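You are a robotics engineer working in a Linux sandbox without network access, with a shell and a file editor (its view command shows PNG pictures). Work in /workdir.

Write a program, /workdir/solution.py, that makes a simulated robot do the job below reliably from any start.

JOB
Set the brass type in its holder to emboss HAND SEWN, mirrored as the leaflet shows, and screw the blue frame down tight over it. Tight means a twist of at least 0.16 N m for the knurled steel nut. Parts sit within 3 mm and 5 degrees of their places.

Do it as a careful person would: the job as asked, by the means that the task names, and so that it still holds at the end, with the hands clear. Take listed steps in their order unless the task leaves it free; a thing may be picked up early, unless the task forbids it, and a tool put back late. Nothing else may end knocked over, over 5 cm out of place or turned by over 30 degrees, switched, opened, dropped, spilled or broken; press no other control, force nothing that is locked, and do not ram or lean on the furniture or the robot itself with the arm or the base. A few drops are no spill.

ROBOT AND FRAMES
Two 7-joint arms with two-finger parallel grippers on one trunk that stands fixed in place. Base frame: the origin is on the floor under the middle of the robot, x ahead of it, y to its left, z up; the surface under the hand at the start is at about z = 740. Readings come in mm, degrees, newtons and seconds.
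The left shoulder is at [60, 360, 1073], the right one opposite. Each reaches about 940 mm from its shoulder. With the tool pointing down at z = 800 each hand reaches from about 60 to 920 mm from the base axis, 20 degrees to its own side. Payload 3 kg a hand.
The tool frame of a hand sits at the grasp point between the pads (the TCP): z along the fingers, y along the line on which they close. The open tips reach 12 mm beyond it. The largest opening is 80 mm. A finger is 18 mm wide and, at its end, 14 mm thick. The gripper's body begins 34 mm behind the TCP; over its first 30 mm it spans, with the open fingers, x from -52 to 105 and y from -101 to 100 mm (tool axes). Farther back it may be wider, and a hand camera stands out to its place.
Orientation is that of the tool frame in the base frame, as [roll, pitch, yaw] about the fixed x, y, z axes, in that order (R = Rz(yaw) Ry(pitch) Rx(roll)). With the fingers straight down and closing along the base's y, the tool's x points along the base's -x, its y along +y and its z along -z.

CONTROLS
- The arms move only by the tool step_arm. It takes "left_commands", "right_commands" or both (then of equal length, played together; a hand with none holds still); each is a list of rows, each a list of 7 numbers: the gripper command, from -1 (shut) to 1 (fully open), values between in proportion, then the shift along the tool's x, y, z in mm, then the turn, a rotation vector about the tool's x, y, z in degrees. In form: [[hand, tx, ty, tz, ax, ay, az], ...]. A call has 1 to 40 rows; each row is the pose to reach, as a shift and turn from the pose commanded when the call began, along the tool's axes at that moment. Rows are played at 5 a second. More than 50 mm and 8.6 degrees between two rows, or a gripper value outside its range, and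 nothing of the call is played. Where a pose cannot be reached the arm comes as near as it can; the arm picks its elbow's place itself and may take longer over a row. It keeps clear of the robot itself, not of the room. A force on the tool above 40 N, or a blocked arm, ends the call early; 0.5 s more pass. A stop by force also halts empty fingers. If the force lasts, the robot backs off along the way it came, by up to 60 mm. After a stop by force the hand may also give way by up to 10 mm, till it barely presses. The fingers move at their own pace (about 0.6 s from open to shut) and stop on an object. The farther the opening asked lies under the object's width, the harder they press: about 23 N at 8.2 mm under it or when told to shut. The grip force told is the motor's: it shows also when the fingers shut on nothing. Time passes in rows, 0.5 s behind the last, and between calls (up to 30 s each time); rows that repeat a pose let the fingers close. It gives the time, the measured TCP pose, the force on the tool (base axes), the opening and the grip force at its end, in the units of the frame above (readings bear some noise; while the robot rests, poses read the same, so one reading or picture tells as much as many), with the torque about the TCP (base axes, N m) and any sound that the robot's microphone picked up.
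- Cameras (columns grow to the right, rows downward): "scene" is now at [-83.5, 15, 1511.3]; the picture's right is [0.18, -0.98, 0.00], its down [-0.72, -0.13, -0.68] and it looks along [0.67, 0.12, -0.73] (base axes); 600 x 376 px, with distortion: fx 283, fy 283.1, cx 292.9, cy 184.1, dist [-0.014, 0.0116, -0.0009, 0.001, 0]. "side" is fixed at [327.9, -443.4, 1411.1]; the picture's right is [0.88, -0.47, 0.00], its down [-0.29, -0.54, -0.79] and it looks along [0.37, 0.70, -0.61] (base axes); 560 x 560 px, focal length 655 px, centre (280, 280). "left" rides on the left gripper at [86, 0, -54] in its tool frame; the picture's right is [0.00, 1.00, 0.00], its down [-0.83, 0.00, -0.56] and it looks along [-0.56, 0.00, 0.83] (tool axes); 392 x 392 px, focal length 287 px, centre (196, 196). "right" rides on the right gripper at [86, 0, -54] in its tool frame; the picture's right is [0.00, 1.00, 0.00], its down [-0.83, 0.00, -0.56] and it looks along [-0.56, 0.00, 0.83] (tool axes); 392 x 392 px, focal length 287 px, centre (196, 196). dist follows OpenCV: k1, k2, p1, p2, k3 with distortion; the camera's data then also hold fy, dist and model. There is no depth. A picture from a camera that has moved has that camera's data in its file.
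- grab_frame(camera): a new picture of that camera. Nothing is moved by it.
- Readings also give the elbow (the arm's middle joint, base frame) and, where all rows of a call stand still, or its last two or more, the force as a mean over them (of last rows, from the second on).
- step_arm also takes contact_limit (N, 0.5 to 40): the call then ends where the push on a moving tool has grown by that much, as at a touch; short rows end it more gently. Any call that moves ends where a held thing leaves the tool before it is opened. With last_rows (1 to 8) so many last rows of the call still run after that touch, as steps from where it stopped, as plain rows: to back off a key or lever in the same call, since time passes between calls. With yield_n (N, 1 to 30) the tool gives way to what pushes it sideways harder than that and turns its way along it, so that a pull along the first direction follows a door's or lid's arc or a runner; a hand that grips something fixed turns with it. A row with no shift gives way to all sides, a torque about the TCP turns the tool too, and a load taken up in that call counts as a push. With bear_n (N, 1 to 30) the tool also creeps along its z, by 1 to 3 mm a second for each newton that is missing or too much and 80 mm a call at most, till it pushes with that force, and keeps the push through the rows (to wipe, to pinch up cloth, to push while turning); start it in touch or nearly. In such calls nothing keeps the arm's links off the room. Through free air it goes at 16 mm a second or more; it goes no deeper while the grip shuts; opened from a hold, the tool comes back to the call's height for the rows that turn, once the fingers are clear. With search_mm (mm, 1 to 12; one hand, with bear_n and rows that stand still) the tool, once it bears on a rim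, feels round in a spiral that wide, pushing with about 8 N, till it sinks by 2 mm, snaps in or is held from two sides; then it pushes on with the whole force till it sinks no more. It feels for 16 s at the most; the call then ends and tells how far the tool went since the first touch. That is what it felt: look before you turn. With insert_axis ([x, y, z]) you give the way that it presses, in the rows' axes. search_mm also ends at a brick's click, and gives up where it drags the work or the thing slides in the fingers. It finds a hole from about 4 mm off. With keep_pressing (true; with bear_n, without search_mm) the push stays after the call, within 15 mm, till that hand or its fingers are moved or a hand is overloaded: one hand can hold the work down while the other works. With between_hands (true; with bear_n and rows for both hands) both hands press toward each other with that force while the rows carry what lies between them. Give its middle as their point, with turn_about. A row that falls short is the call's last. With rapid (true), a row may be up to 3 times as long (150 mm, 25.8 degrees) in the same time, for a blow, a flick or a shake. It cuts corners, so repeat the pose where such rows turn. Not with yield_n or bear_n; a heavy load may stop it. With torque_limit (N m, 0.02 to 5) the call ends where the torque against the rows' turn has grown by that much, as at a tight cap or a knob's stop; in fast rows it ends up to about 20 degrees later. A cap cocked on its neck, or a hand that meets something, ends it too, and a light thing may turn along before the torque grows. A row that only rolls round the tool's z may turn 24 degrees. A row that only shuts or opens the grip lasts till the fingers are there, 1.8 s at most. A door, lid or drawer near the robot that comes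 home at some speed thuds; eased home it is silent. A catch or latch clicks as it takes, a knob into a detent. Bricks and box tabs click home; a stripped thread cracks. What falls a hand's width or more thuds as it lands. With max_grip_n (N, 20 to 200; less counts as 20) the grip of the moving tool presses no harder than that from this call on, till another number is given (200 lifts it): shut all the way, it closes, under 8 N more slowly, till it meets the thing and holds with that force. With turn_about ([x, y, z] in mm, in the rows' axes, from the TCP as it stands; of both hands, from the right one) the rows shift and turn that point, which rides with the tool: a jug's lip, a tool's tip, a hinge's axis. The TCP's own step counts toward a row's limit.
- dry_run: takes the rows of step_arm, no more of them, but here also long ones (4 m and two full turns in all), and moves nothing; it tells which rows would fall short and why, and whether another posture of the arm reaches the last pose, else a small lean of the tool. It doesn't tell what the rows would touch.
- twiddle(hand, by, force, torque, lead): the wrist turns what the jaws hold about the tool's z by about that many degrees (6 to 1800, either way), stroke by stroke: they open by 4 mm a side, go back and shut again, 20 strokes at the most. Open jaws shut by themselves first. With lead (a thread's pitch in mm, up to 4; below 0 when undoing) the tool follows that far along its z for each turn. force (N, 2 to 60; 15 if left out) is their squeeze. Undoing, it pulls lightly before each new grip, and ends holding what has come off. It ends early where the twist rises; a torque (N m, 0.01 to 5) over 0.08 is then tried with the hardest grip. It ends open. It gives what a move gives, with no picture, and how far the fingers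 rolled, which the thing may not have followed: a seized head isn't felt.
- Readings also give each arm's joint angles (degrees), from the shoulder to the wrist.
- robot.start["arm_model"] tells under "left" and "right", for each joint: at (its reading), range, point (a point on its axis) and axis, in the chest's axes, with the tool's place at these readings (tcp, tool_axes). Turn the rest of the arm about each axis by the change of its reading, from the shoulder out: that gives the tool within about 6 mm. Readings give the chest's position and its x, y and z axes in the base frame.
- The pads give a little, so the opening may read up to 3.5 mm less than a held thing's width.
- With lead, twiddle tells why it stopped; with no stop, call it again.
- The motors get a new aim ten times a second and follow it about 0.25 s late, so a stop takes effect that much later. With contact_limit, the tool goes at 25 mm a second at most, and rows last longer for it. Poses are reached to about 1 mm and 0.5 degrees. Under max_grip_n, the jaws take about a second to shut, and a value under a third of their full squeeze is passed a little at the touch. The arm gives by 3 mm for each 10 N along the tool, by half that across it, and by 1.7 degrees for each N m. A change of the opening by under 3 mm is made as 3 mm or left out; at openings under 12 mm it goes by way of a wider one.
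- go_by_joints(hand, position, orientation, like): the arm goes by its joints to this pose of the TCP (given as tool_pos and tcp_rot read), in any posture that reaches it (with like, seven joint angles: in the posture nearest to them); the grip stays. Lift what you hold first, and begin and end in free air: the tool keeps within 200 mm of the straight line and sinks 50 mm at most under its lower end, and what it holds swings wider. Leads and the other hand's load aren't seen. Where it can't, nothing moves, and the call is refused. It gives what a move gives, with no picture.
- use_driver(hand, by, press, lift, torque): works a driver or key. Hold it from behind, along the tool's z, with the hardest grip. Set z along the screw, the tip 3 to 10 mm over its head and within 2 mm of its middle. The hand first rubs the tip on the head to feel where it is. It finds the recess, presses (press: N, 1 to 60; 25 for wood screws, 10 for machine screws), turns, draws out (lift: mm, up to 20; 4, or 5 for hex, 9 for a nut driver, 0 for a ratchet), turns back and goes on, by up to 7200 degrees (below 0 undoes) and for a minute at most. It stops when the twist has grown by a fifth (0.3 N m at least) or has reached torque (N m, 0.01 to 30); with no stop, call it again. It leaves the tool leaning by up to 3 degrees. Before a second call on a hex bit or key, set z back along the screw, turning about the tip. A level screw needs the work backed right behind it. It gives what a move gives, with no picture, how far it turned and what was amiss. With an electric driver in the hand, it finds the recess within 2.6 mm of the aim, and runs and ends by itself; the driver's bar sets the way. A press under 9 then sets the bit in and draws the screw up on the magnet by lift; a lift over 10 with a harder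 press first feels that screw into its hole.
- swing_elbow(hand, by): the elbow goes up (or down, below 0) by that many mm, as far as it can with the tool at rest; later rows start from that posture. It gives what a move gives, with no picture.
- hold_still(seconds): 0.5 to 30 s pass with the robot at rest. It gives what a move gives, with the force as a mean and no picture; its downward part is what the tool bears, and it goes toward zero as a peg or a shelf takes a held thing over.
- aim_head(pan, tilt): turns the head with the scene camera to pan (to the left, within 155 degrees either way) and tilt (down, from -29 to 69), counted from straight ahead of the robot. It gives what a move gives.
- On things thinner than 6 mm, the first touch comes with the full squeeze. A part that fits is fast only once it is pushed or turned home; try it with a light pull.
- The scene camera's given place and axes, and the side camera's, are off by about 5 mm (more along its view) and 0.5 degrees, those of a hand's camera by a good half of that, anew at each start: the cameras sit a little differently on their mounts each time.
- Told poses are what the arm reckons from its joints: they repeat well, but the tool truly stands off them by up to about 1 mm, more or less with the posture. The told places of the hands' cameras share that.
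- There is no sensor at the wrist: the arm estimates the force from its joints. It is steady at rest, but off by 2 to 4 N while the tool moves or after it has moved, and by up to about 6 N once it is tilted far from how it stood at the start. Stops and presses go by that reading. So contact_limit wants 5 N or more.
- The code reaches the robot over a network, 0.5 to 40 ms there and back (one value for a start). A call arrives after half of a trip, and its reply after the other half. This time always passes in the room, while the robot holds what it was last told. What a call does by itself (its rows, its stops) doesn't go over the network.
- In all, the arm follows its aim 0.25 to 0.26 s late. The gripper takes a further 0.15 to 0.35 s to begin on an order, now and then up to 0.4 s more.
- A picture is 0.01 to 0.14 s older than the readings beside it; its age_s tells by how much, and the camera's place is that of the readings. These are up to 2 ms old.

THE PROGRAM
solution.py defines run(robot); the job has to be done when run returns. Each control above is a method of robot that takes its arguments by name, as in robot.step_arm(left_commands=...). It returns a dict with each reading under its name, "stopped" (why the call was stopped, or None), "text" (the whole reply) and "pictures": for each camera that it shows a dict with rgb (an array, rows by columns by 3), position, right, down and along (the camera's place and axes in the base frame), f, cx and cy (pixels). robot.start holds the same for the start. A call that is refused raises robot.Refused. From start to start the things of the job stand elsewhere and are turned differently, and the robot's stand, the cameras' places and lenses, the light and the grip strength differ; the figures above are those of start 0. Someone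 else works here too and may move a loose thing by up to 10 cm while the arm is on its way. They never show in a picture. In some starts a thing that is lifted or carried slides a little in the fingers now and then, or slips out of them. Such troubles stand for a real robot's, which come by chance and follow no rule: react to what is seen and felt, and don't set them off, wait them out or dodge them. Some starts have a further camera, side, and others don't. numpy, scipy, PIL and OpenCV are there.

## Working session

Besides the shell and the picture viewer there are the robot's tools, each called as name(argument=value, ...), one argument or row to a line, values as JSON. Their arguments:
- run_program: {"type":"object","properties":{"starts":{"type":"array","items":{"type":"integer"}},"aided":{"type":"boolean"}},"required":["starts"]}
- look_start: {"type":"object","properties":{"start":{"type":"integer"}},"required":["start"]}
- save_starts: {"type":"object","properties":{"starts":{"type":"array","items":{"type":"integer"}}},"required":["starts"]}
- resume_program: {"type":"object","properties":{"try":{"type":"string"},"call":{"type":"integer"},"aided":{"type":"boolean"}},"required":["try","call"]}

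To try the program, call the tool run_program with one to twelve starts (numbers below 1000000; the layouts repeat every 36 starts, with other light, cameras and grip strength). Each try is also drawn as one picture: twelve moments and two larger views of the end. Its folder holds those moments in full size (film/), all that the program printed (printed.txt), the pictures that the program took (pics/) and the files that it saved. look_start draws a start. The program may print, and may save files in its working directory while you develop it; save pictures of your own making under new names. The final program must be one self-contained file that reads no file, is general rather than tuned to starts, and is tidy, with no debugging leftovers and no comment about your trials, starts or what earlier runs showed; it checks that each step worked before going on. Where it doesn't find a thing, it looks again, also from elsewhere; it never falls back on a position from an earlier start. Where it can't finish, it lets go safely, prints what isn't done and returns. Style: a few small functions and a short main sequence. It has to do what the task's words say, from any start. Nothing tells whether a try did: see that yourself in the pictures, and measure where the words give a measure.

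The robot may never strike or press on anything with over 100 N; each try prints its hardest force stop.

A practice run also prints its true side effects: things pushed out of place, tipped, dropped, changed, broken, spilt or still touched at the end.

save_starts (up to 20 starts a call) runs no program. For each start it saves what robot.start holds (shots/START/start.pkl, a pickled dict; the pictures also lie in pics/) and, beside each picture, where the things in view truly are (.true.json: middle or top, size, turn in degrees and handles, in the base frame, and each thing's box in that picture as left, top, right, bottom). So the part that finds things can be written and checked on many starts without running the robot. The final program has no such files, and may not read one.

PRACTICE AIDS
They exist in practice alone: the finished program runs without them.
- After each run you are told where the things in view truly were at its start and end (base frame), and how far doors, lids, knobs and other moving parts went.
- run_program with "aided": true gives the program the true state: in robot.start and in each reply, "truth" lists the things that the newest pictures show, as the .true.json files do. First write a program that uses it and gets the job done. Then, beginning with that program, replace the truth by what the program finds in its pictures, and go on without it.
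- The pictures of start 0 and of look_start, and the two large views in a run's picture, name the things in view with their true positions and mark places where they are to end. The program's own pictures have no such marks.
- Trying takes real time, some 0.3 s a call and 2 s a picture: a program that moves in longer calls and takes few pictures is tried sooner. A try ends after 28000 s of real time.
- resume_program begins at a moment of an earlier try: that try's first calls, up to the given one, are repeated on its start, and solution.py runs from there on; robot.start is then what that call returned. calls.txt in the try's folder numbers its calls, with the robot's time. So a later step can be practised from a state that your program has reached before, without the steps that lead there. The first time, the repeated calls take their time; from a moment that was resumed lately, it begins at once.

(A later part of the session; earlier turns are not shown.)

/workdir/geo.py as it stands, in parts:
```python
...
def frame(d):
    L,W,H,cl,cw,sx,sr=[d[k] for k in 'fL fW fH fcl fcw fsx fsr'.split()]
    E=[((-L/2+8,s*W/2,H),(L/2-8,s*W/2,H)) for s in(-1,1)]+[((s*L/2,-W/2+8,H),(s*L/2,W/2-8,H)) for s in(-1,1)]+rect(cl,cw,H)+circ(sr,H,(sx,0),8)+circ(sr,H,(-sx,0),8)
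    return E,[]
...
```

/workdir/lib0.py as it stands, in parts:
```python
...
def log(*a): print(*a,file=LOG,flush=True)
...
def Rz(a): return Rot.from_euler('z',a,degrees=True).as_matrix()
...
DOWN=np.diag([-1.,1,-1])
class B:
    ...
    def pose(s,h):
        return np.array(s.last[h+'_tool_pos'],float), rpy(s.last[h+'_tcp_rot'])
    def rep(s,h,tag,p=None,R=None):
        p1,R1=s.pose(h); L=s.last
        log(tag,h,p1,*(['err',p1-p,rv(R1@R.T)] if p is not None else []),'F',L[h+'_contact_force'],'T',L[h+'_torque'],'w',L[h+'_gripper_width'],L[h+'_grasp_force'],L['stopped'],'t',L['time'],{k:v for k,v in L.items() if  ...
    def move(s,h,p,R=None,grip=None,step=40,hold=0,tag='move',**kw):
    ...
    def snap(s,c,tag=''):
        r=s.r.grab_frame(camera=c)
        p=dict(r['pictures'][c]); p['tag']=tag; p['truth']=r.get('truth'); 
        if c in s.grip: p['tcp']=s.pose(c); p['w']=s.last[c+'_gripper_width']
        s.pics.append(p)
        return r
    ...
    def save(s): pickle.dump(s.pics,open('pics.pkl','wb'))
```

View /workdir/v/a.png

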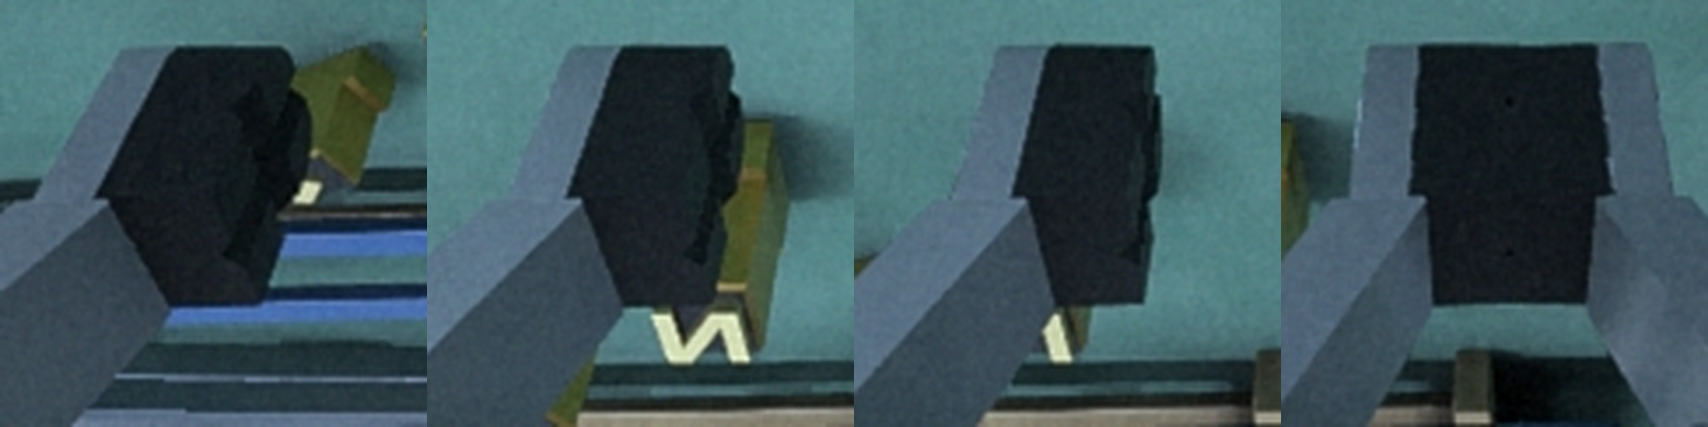

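```bash
cd /workdir
tail -7 runs/009_start0/calls.txt; cat lib0.py > solution.py; cat >> solution.py <<'E'
def run(robot):
    b=B(robot); h='left'; o=28/40-1; b.grip[h]=o
    def tr():
        r=b.snap(h); log('    ',[(t['centre'],t['yaw']) for t in r['truth'] if t['centre'][2]>757 and 'nut' in t['name'] or 'holder' in t['name']])
    def call(tag,rows,**kw):
        b.last=robot.step_arm(left_commands=rows,**kw); b.rep(h,tag+' yaw %.1f'%(b.last['left_tcp_rot'][2])); b.cmd[h]=b.pose(h)
    b.move(h,[722.5,377.3,785],DOWN,hold=3); b.move(h,[722.5,377.3,785],grip=-1,hold=3)
    for k in range(1,11):
        b.move(h,[722.5,377.3,785-k*1.2],hold=1,tag='push'); b.cmd[h]=(np.array([722.5,377.3,785-k*1.2]),DOWN)
        if b.pose(h)[0][2]<780.8: break
    b.move(h,[722.5,377.3,781.5],hold=2); b.move(h,[722.5,377.3,781.5],grip=o,hold=3); b.move(h,[722.5,377.3,781.5],grip=-1,hold=3)
    for k in range(1,10):
        b.move(h,[722.5,377.3,781.5+k*1.2],hold=1,tag='pull'); b.cmd[h]=(np.array([722.5,377.3,781.5+k*1.2]),DOWN)
    tr()
    b.move(h,[722.5,377.3,782],hold=2); b.move(h,[722.5,377.3,782],grip=o,hold=3); b.move(h,[722.5,377.3,860],hold=1)
    def width(h,n,x,y,z,a):
        R=Rz((a+90+90)%180-90)@DOWN
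        b.move(h,[x,y,850],R,grip=0,hold=2); b.move(h,[x,y,z+22],hold=2); b.move(h,[x,y,z+22],grip=-1,hold=4,tag='width '+n); b.move(h,[x,y,z+22],grip=0,hold=3); b.move(h,[x,y,850])
    for t in (('d',763.3,452.6,748,-122.6),('N',832,452,740,-133),('_',726.2,576.4,748,11.5),('S',737,690.2,740,121),('H',560.8,563.4,740,79)): width(h,*t)
    b.move(h,[500,500,950],DOWN)
    for t in (('A',621,-79,740,137),('D',696,-132,740,131)): width('right',*t)
    b.save()
E
```

```text
245 358.7 s step_arm
246 365.0 s step_arm
247 365.0 s grab_frame
248 366.3 s step_arm
249 366.3 s grab_frame
250 367.7 s step_arm
251 367.7 s grab_frame
```

resume_program(
  try="runs/009_start0",
  call=249,
  aided=true,
)

```text
start 0: the program ran to its end; ended at 457 s after 64 calls; force stops 0; side effects: none; picture: runs/010_start0/film.png
truly, at the start (base frame, mm): type holder middle [766.0, 247.0, 758.0], turned -92.0 degrees; diamond type block middle [763.0, 452.0, 764.0], turned -122.0 degrees; letter n type block middle [832.0, 452.0, 756.0], turned -133.0 degrees; letter w type block middle [539.0, 481.0, 756.0], turned -140.0 degrees; letter e type block middle [497.0, 26.0, 756.0], turned 153.0 degrees; letter s type block middle [737.0, 690.0, 756.0], turned 121.0 degrees; blank space block middle [726.0, 576.0, 761.0], turned 12.0 degrees; letter d type block middle [696.0, -132.0, 756.0], turned 131.0 degrees; letter n type block middle [516.0, 305.0, 756.0], turned -90.0 degrees; letter a type block middle [621.0, -79.0, 756.0], turned 137.0 degrees; letter h type block middle [561.0, 563.0, 756.0], turned 79.0 degrees; diamond type block middle [556.0, 261.0, 756.0], turned -153.0 degrees; blue clamp frame middle [619.0, 236.0, 756.0], turned -88.0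 degrees; knurled steel nut middle [785.0, -80.0, 751.0], turned -150.0 degrees; knurled steel nut middle [486.0, 171.0, 745.0], turned -50.0 degrees; letter m type block middle [715.0, 5.0, 764.0], turned -91.0 degrees
truly, at the end (base frame, mm): type holder middle [765.0, 248.0, 758.0], turned -92.0 degrees; diamond type block middle [763.0, 452.0, 764.0], turned -123.0 degrees; letter n type block middle [832.0, 452.0, 756.0], turned -133.0 degrees; letter w type block middle [719.0, 298.0, 768.0], turned -92.0 degrees; letter e type block middle [719.0, 278.0, 768.0], turned -91.0 degrees; letter s type block middle [737.0, 690.0, 756.0], turned 121.0 degrees; blank space block middle [727.0, 576.0, 761.0], turned 11.0 degrees; letter d type block middle [696.0, -132.0, 756.0], turned 131.0 degrees; letter n type block middle [720.0, 319.0, 768.0], turned -92.0 degrees; letter a type block middle [621.0, -79.0, 756.0], turned 137.0 degrees; letter h type block middle [561.0, 564.0, 756.0], turned 79.0 degrees; diamond type block middle [720.0, 334.0, 768.0], turned 88.0 degrees; blue clamp frame middle [718.0, 249.0, 765.0], turned -92.0 degrees; knurled steel nut middle [785.0, -80.0, 751.0], turned -150.0 degrees; knurled steel nut middle [721.0, 377.0, 773.0], turned 0.0 degrees; brass end cup middle [715.0, -215.0, 754.0], turned 90.0 degrees
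```

```bash
cd /workdir; d=$(ls -d runs/*|tail -1); grep "^push\|^pull\|^width\|^   " $d/log.txt | sed 's/ left//; s/err.*F/F/' | cut -c1-150
```

```text
push [722.6 377.  785. ] F [-0.6, -1.9, 1.6] T [-0.11, -0.05, 0.05] w 20.3 22.8 None t 370.7 
push [722.7 377.  785. ] F [-1.5, -1.6, 3.8] T [-0.08, 0.02, -0.04] w 20.3 22.9 None t 371.6 
push [722.7 377.  785. ] F [-2.5, -1.5, 5.8] T [-0.14, 0.04, 0.02] w 20.3 22.6 None t 372.6 
push [722.7 377.  785. ] F [-4.3, -1.5, 9.6] T [-0.18, 0.07, 0.0] w 20.3 23.1 None t 373.5 
push [722.7 377.  784.9] F [-5.4, -1.6, 11.7] T [-0.14, 0.02, 0.01] w 20.3 23.2 None t 374.4 
push [722.7 377.  784.9] F [-6.4, -1.6, 13.5] T [-0.15, 0.04, 0.02] w 20.3 23.2 None t 375.3 
push [722.8 377.  784.8] F [-7.1, -1.7, 15.3] T [-0.14, 0.05, 0.0] w 20.3 23.1 None t 376.3 
push [722.9 377.  784.7] F [-8.0, -1.6, 17.3] T [-0.12, 0.06, 0.0] w 20.3 23.1 None t 377.2 
push [723.  377.  784.6] F [-8.9, -1.5, 19.1] T [-0.17, 0.06, 0.03] w 20.3 23.2 None t 378.1 
push [723.7 377.1 780.4] F [-2.3, -1.7, 13.3] T [0.03, 0.14, 0.08] w 20.7 22.8 None t 379.0 
pull [723.6 377.1 780.4] F [5.4, -0.5, -4.5] T [-0.16, -0.01, 0.1] w 20.7 23.0 None t 384.9 
pull [723.4 377.1 780.5] F [6.2, -2.3, -6.4] T [-0.01, -0.07, 0.1] w 20.7 22.6 None t 385.9 
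pull [722.8 377.1 780.5] F [5.1, -0.1, -10.4] T [-0.12, -0.07, 0.13] w 20.7 23.5 None t 386.8 
pull [721.9 377.1 780.7] F [3.7, -0.3, -11.6] T [-0.1, -0.1, 0.11] w 20.7 22.7 None t 387.7 
pull [721.5 377.1 780.7] F [-0.5, -1.5, -15.9] T [-0.06, -0.13, 0.09] w 20.7 23.2 None t 388.6 
pull [722.8 377.2 784.8] F [-1.4, -0.5, -12.5] T [-0.15, -0.14, 0.05] w 20.3 23.4 None t 389.6 
pull [722.8 377.3 786.1] F [-0.6, -0.7, -13.1] T [-0.16, -0.12, 0.0] w 20.3 22.3 None t 390.5 
pull [722.9 377.1 787.1] F [-0.6, -0.5, -13.2] T [-0.13, -0.11, -0.04] w 20.3 23.1 None t 391.4 
pull [722.9 377.1 788. ] F [-1.6, -0.8, -12.2] T [-0.12, -0.16, -0.02] w 20.3 23.0 None t 392.3 
     [([765.0, 248.0, 758.0], -91.0), ([721.0, 377.0, 773.0], 0.0)]
width d [763.4 452.3 769.8] F [0.0, -2.0, -0.3] T [0.16, -0.08, -0.05] w 14.0 23.1 None t 402.3 
width N [832.4 451.9 762.1] F [-0.4, -0.4, 0.2] T [-0.12, -0.13, -0.05] w 16.4 22.5 None t 409.7 
width _ [726.8 576.  769.7] F [0.7, -2.6, 0.0] T [0.13, -0.03, -0.04] w 11.7 23.1 None t 417.8 
width S [737.3 689.9 761.7] F [0.1, -0.2, -0.7] T [0.06, -0.1, -0.09] w 16.0 23.0 None t 427.6 
width H [561.1 564.  761.6] F [0.1, -0.8, -1.5] T [-0.21, 0.13, -0.18] w 17.2 23.1 None t 436.1 
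width A right [620.9 -78.8 761.4] F [0.8, 0.0, 0.7] T [-0.05, 0.09, 0.07] w 19.1 22.7 None t 446.5 
width D right [ 696.  -131.9  762.4] F [0.3, -0.7, 2.2] T [-0.05, 0.03, -0.04] w 17.6 23.3 None t 454.1 
```

```bash
cd /workdir
cat lib0.py > solution.py; cat >> solution.py <<'E'
def run(robot):
    b=B(robot); h='left'
    b.move('right',[450,-300,1050],DOWN)
    H=np.array([718.5,249,740]); RH=Rz(-92)
    def width(h,n,x,y,z,a):
        R=Rz((a+90+90)%180-90)@DOWN
        b.move(h,[x,y,850],R,grip=0,hold=2); b.move(h,[x,y,z+22],hold=2); b.move(h,[x,y,z+22],grip=-1,hold=4,tag='width '+n); b.move(h,[x,y,z+22],grip=0,hold=3); b.move(h,[x,y,850])
    width(h,'W',539,482,740,-140); width(h,'E',497.6,26.7,740,153)
    p=np.array([516.3,305,765]); R=Rz(-90)@DOWN
    b.move(h,p+[0,0,90],DOWN);b.move(h,p+[0,0,60],R,grip=-.2,hold=3); b.move(h,p,hold=2); b.move(h,p,grip=-1,hold=3); b.move(h,p+[0,0,70]); R=RH@DOWN
    q=H+[0,0,38]; b.move(h,q+[0,0,40],R,hold=3); b.move(h,q+[0,0,.5],step=5,hold=2); b.snap(h)
    def probe(u,d,n,s):
        for k in range(n):
            t=q+[0,0,.5]+RH@(np.array(u)+np.array(d)*k*s); b.move(h,t,hold=2); b.cmd[h]=(t,R); L=b.last
            log('probe',RH.T@(t-H),RH.T@(b.pose(h)[0]-H),RH.T@np.array(L['left_contact_force']))
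    probe([0,0,0],[0,1,0],7,.4); probe([0,0,0],[0,-1,0],7,.4)
    probe([-82,0,0],[-1,0,0],9,.6); r=b.snap(h); log('probe',[(t['centre'],t['yaw']) for t in r['truth'] if t['centre'][2]>765 or 'holder' in t['name']]); 
    probe([82,0,0],[1,0,0],9,.6); r=b.snap(h); log('probe',[(t['centre'],t['yaw']) for t in r['truth'] if t['centre'][2]>765 or 'holder' in t['name']]); 
    probe([88,0,0],[1,0,0],6,1); r=b.snap(h); log('probe',[(t['centre'],t['yaw']) for t in r['truth'] if t['centre'][2]>765 or 'holder' in t['name']]); 
    b.save()
E
```

```text
(no output)
```

run_program(
  starts=[0],
  aided=true,
)

```text
start 0: the program ran to its end; ended at 80 s after 60 calls; force stops 0; side effects: ty sort7 is still touched; picture: runs/011_start0/film.png
truly, at the start (base frame, mm): type holder middle [766.0, 247.0, 758.0], turned -92.0 degrees; diamond type block middle [763.0, 452.0, 764.0], turned -122.0 degrees; letter n type block middle [832.0, 452.0, 756.0], turned -133.0 degrees; letter w type block middle [539.0, 481.0, 756.0], turned -140.0 degrees; letter e type block middle [497.0, 26.0, 756.0], turned 153.0 degrees; letter s type block middle [737.0, 690.0, 756.0], turned 121.0 degrees; blank space block middle [726.0, 576.0, 761.0], turned 12.0 degrees; letter d type block middle [696.0, -132.0, 756.0], turned 131.0 degrees; letter n type block middle [516.0, 305.0, 756.0], turned -90.0 degrees; letter a type block middle [621.0, -79.0, 756.0], turned 137.0 degrees; letter h type block middle [561.0, 563.0, 756.0], turned 79.0 degrees; diamond type block middle [556.0, 261.0, 756.0], turned -153.0 degrees; blue clamp frame middle [619.0, 236.0, 756.0], turned -88.0 degrees; knurled steel nut middle [785.0, -80.0, 751.0], turned -150.0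 degrees; knurled steel nut middle [486.0, 171.0, 745.0], turned -50.0 degrees; letter m type block middle [715.0, 5.0, 764.0], turned -91.0 degrees
truly, at the end (base frame, mm): type holder middle [766.0, 247.0, 758.0], turned -92.0 degrees; diamond type block middle [763.0, 452.0, 764.0], turned -122.0 degrees; letter n type block middle [832.0, 452.0, 756.0], turned -133.0 degrees; letter w type block middle [539.0, 482.0, 756.0], turned -140.0 degrees; letter e type block middle [497.0, 26.0, 756.0], turned 153.0 degrees; letter s type block middle [737.0, 690.0, 756.0], turned 121.0 degrees; blank space block middle [726.0, 576.0, 761.0], turned 12.0 degrees; letter d type block middle [696.0, -132.0, 756.0], turned 131.0 degrees; letter n type block middle [716.0, 163.0, 770.0], turned -92.0 degrees; letter a type block middle [621.0, -79.0, 756.0], turned 137.0 degrees; letter h type block middle [561.0, 563.0, 756.0], turned 79.0 degrees; diamond type block middle [556.0, 261.0, 756.0], turned -153.0 degrees; blue clamp frame middle [619.0, 236.0, 756.0], turned -88.0 degrees; knurled steel nut middle [785.0, -80.0, 751.0], turned -150.0 degrees; knurled steel nut middle [486.0, 171.0, 745.0], turned -50.0 degrees; frame rest middle [619.0, 236.0, 747.0], turned -88.0 degrees
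```

```bash
cd /workdir; d=$(ls -d runs/*|tail -1); grep "^probe\|^width" $d/log.txt | sed 's/ left//; s/err.*F/F/;s/probe//' | cut -c1-150
```

```text
width W [539.2 482.3 762.4] F [0.9, -0.8, -0.7] T [-0.05, 0.05, -0.06] w 25.0 22.9 None t 8.5 
width E [497.7  26.4 762.3] F [1.4, -2.4, -0.5] T [0.17, 0.06, -0.01] w 15.6 22.5 None t 18.9 
 [ 0.   0.  38.5] [-0.02  0.5  38.6 ] [ 1.42 -0.45 -0.8 ]
 [ 0.   0.4 38.5] [-0.02  0.5  38.7 ] [ 1.32 -0.45 -0.9 ]
 [ 0.   0.8 38.5] [-0.02  0.5  38.7 ] [ 1.41 -0.35 -0.9 ]
 [ 0.   1.2 38.5] [-0.01  0.4  38.2 ] [ 1.9  -2.74 -0.5 ]
 [ 0.   1.6 38.5] [-0.01  0.4  38.2 ] [ 1.9  -2.74 -0.6 ]
 [ 0.   2.  38.5] [-0.02  0.5  38.2 ] [ 0.51 -5.99 -0.8 ]
 [ 0.   2.4 38.5] [ 0.08  0.5  38.2 ] [ 0.51 -5.99 -0.9 ]
 [ 0.   0.  38.5] [-0.21  0.39 39.1 ] [ 1.12 -0.46 -0.8 ]
 [-0.  -0.4 38.5] [ 0.  -0.1 39. ] [ 0.44  1.82 -1.5 ]
 [-0.  -0.8 38.5] [ 0.  -0.1 39. ] [ 0.22  2.31 -1.2 ]
 [-0.  -1.2 38.5] [ 0.  -0.1 39. ] [ 0.26  3.91 -1.3 ]
 [-0.  -1.6 38.5] [ 0.1 -0.1 39. ] [ 0.27  3.81 -1.5 ]
 [-0.  -2.  38.5] [ 0.11 -0.2  39.1 ] [-0.04  7.   -2.2 ]
 [-0.  -2.4 38.5] [ 0.11 -0.2  39.1 ] [ 0.06  7.01 -2.  ]
 [-82.    0.   38.5] [-81.84  -0.16  38.6 ] [ 1.49  0.45 -1.7 ]
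 [-82.6  -0.   38.5] [-82.75   0.01  38.5 ] [ 1.06  1.04 -0.7 ]
 [-83.2  -0.   38.5] [-82.75   0.01  38.5 ] [ 1.16  1.24 -0.8 ]
 [-83.8  -0.   38.5] [-84.16   0.36  38.7 ] [ 1.01 -0.16 -1.1 ]
 [-84.4  -0.   38.5] [-84.16   0.36  38.7 ] [ 1.01 -0.26 -1.1 ]
 [-85.   -0.   38.5] [-84.56   0.25  38.5 ] [ 3.6   0.03 -1.3 ]
 [-85.6  -0.   38.5] [-84.56   0.25  38.5 ] [ 4.    0.04 -1.2 ]
 [-86.2  -0.   38.5] [-84.55  -0.05  38.8 ] [ 4.6   0.16 -2.  ]
 [-86.8  -0.   38.5] [-84.56   0.15  38.7 ] [ 6.56 -1.47 -0.4 ]
 [([766.0, 247.0, 758.0], -92.0), ([722.0, 333.0, 769.0], -92.0)]
 [82.  -0.  38.5] [82.46 -0.22 38.3 ] [ 0.48  0.72 -0.5 ]
 [82.6  0.  38.5] [82.26 -0.23 38.4 ] [ 0.39  0.41 -0.5 ]
 [83.2  0.  38.5] [83.25  0.01 38.9 ] [ 0.7   0.02 -1.1 ]
 [83.8  0.  38.5] [83.25 -0.09 38.9 ] [ 0.9  -0.07 -1.1 ]
 [84.4  0.  38.5] [83.74  0.22 38.6 ] [-0.45  1.29 -1.3 ]
 [85.   0.  38.5] [83.74  0.22 38.6 ] [-0.85  1.37 -1.2 ]
 [85.6  0.  38.5] [83.74  0.22 38.6 ] [-3.11  0.19 -1.9 ]
 [86.2  0.  38.5] [83.75  0.02 38.8 ] [-2.98  2.2  -2.2 ]
 [86.8  0.  38.5] [83.75  0.02 38.8 ] [-4.84  1.03 -0.4 ]
 [([766.0, 247.0, 758.0], -92.0), ([716.0, 164.0, 769.0], -92.0)]
 [88.  -0.  38.5] [83.94  0.23 38.6 ] [-6.61  0.27  0.1 ]
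 [89.   0.  38.5] [83.94  0.23 38.6 ] [-8.28 -0.69  0.4 ]
 [90.  -0.  38.5] [84.04  0.33 38.5 ] [-9.85 -1.74  0.7 ]
 [91.  -0.  38.5] [85.14  0.47 38.9 ] [-9.32  0.38 -0.9 ]
 [92.   0.  38.5] [85.94  0.4  39.1 ] [-10.27  -0.96   0.9 ]
 [93.  -0.  38.5] [87.14  0.44 39.5 ] [-10.28  -0.86   1.3 ]
 [([766.0, 247.0, 758.0], -92.0), ([716.0, 163.0, 770.0], -92.0)]
```

```bash
cd /workdir
mkdir -p src; cat > src/a_base.py <<'E'
"""Sets brass type to emboss HAND SEWN and screws the blue frame down over it.

Lengths are in mm, angles in degrees, and poses are 4 x 4 matrices in the robot's base frame.
The left hand assembles; the right hand fetches what the left one cannot reach.
"""
from dataclasses import dataclass, field
from itertools import product

import cv2
import numpy as np
from scipy.spatial.transform import Rotation

TABLE = 740.0
TRAVEL = TABLE + 96                     # height of the TCP at which a load clears everything on the table


class Trouble(Exception):
    """A step did not work."""


# ---------------------------------------------------------------- poses

def shift(x=0.0, y=0.0, z=0.0):
    pose = np.eye(4)
    pose[:3, 3] = x, y, z
    return pose


def turn(x=0.0, y=0.0, z=0.0):
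    """The rotation by the rotation vector (x, y, z)."""
    pose = np.eye(4)
    pose[:3, :3] = cv2.Rodrigues(np.radians([x, y, z], dtype=float))[0]
    return pose


def at(position, pose):
    """The orientation of pose, at another position."""
    pose = pose.copy()
    pose[:3, 3] = position
    return pose


def inv(pose):
    return np.linalg.inv(pose)


def apply(pose, points):
    return np.asarray(points, float) @ pose[:3, :3].T + pose[:3, 3]


def rotvec(pose):
    return Rotation.from_matrix(pose[:3, :3]).as_rotvec(degrees=True)


def unit(vectors):
    return vectors / (np.linalg.norm(vectors, axis=-1, keepdims=True) + 1e-12)


def gap(a, b):
    """The distance between the positions of two poses."""
    return np.linalg.norm(a[:3, 3] - b[:3, 3])


def heading(vector):
    return np.degrees(np.arctan2(vector[1], vector[0]))


def wrap(angle):
    return (angle + 180) % 360 - 180


def tilt(pose):
    """The angle between the z axis of a pose and straight up."""
    return np.degrees(np.arccos(np.clip(pose[2, 2], -1, 1)))


def grid(*axes):
    return np.stack(np.meshgrid(*axes, indexing="ij"), -1).reshape(-1, len(axes)).astype(float)


DOWN = turn(y=180)                      # fingers down, camera toward the robot

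E
cat > src/d_arm.py <<'E'
# ---------------------------------------------------------------- arms

class Arm:
    """One arm with its gripper and its camera."""

    def __init__(self, robot, name):
        self.robot, self.name = robot, name
        self.side = 1 if name == "left" else -1
        self.shoulder = np.add(robot.start["chest position"], robot.start["arm_model"][name]["point"][0])
        self.rest = shift(380, self.side * 520, TABLE + 260) @ DOWN
        self.lens = np.eye(4)           # from the camera's told place to its true one
        self.read(robot.start)
        self.aim, self.opening = self.pose, self.width

    def read(self, reply):
        self.pose = shift(*reply[self.name + "_tool_pos"])
        self.pose[:3, :3] = Rotation.from_euler("xyz", reply[self.name + "_tcp_rot"], degrees=True).as_matrix()
        self.force = np.array(reply[self.name + "_contact_force"])
        self.width = reply[self.name + "_gripper_width"]

    def yaw(self, pose):
        """The tool's heading, counted so that it runs through the wrist's range without a jump."""
        middle = heading(pose[:3, 3] - self.shoulder) - self.side * 45
        level = pose @ DOWN
        return middle + wrap(heading([level[0, 0] + level[1, 1], level[1, 0] - level[0, 1]]) - middle)

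    def reaches(self, pose):
        flange = apply(pose, [0, 0, -207]) - self.shoulder
        wrist = flange - 88 * unit(flange - pose[:3, 2] * (flange @ pose[:3, 2]))
        roll = self.side * (self.yaw(pose) - heading(pose[:3, 3] - self.shoulder))
        return 235 < np.linalg.norm(wrist) < 700 and -195 < roll < 108

    def path(self, start, goal, step=45.0):
        """Poses from start to goal, one for each row."""
        yaws = np.array([self.yaw(start), self.yaw(goal)])
        leans = np.array([rotvec(turn(z=-yaw) @ pose @ DOWN) for yaw, pose in zip(yaws, (start, goal))])
        angle = np.hypot(yaws[1] - yaws[0], np.linalg.norm(leans[1] - leans[0]) * 1.3)
        count = int(max(gap(start, goal) / step, angle / 8)) + 1
        mixes = [np.array([1 - k / count, k / count]) for k in range(1, count + 1)]
        return [at(mix @ [start[:3, 3], goal[:3, 3]], turn(z=mix @ yaws) @ turn(*mix @ leans) @ DOWN) for mix in mixes]

    def route(self, goal):
        """A path up to the travel height, across, and on to goal."""
        height = max(TRAVEL, min(self.aim[2, 3], goal[2, 3]))
        stops = [self.aim] + [at([*pose[:2, 3], max(height, pose[2, 3])], pose) for pose in (self.aim, goal)] + [goal]
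        legs = [(a, b) for a, b in zip(stops, stops[1:]) if not np.allclose(a, b, atol=0.01)]
        return [pose for a, b in legs for pose in self.path(a, b)] or [goal]

    def rows(self, poses):
        moves = [inv(self.aim) @ pose for pose in poses]
        rows = [[self.opening / 40 - 1, *move[:3, 3], *rotvec(move)] for move in moves]
        return {self.name + "_commands": np.array(rows).tolist()}

    def play(self, poses, **options):
        """Follows the poses, and returns why the arm stopped, if it did."""
        for first in range(0, len(poses), 20):
            part = poses[first:first + 20]
            reply = self.robot.step_arm(**self.rows(part), **options)
            self.read(reply)
            if reply["stopped"] or gap(self.pose, part[-1]) > 12:
                self.aim = self.pose
                return reply["stopped"] or "fell short"
            self.aim = part[-1]
        return None

    def travel(self, goal):
        stopped = self.play(self.route(goal) + [goal] * 2)
        if stopped:
            raise Trouble(f"the {self.name} arm did not get there: {stopped}")

    def look(self):
        return View(self.robot.grab_frame(camera=self.name)["pictures"][self.name], self)

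E
cat > collect.py <<'E'
import pickle
PICS=[]
def View(p,arm):
    p=dict(p); p.update(tcp=arm.pose,w=arm.width,arm=arm.name); return p
def run(robot):
    L,R=Arm(robot,'left'),Arm(robot,'right')
    truth={}
    def snap(a,tag):
        r=robot.grab_frame(camera=a.name); p=View(r['pictures'][a.name],a); p['tag']=tag; PICS.append(p)
        for t in r['truth']: truth[(t['name'],tuple(t['centre']))]=t
    for t in robot.start['truth']: truth[(t['name'],tuple(t['centre']))]=t
    def views(a,c):
        az=heading(np.array(c)-a.shoulder)
        for pitch in (0,15,30):
            for dy in (0,-35,35,-70,70):
                F=shift(c[0],c[1],TABLE+16)@turn(z=az+dy)@turn(y=-pitch)
                ps=[F@shift(36,-25,80)@DOWN,F@shift(-34,25,80)@DOWN]
                if all(a.reaches(p) and p[0,3]<hx+175 for p in ps): return ps
    hx=[t for t in truth.values() if 'frame' in t['name']][0]['centre'][0]+80
    L.travel(L.rest)
    for a,o,ys in ((R,L,(60,-180)),(L,R,(540,300))):
        for x,y in ((606,ys[0]),(400,ys[0]),(400,ys[1]),(606,ys[1])):
            a.travel(shift(x,y,1000)@DOWN); snap(a,'survey')
        k=0
        for key,t in sorted(truth.items(),key=lambda kv:-a.side*kv[0][1][1]):
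            if not('block' in t['name'] or 'nut' in t['name']) or (t['centre'][1]>100)!=(a is L): continue
            ps=views(a,t['centre'])
            if ps is None: continue
            for p in ps:
                try: a.travel(p)
                except Trouble as e: print(e,key)
                snap(a,key)
        a.travel(a.rest)
    pickle.dump((PICS,list(truth.values())),open('data.pkl','wb'))
E
cat src/a_base.py src/d_arm.py collect.py > solution.py
```

```text
(no output)
```

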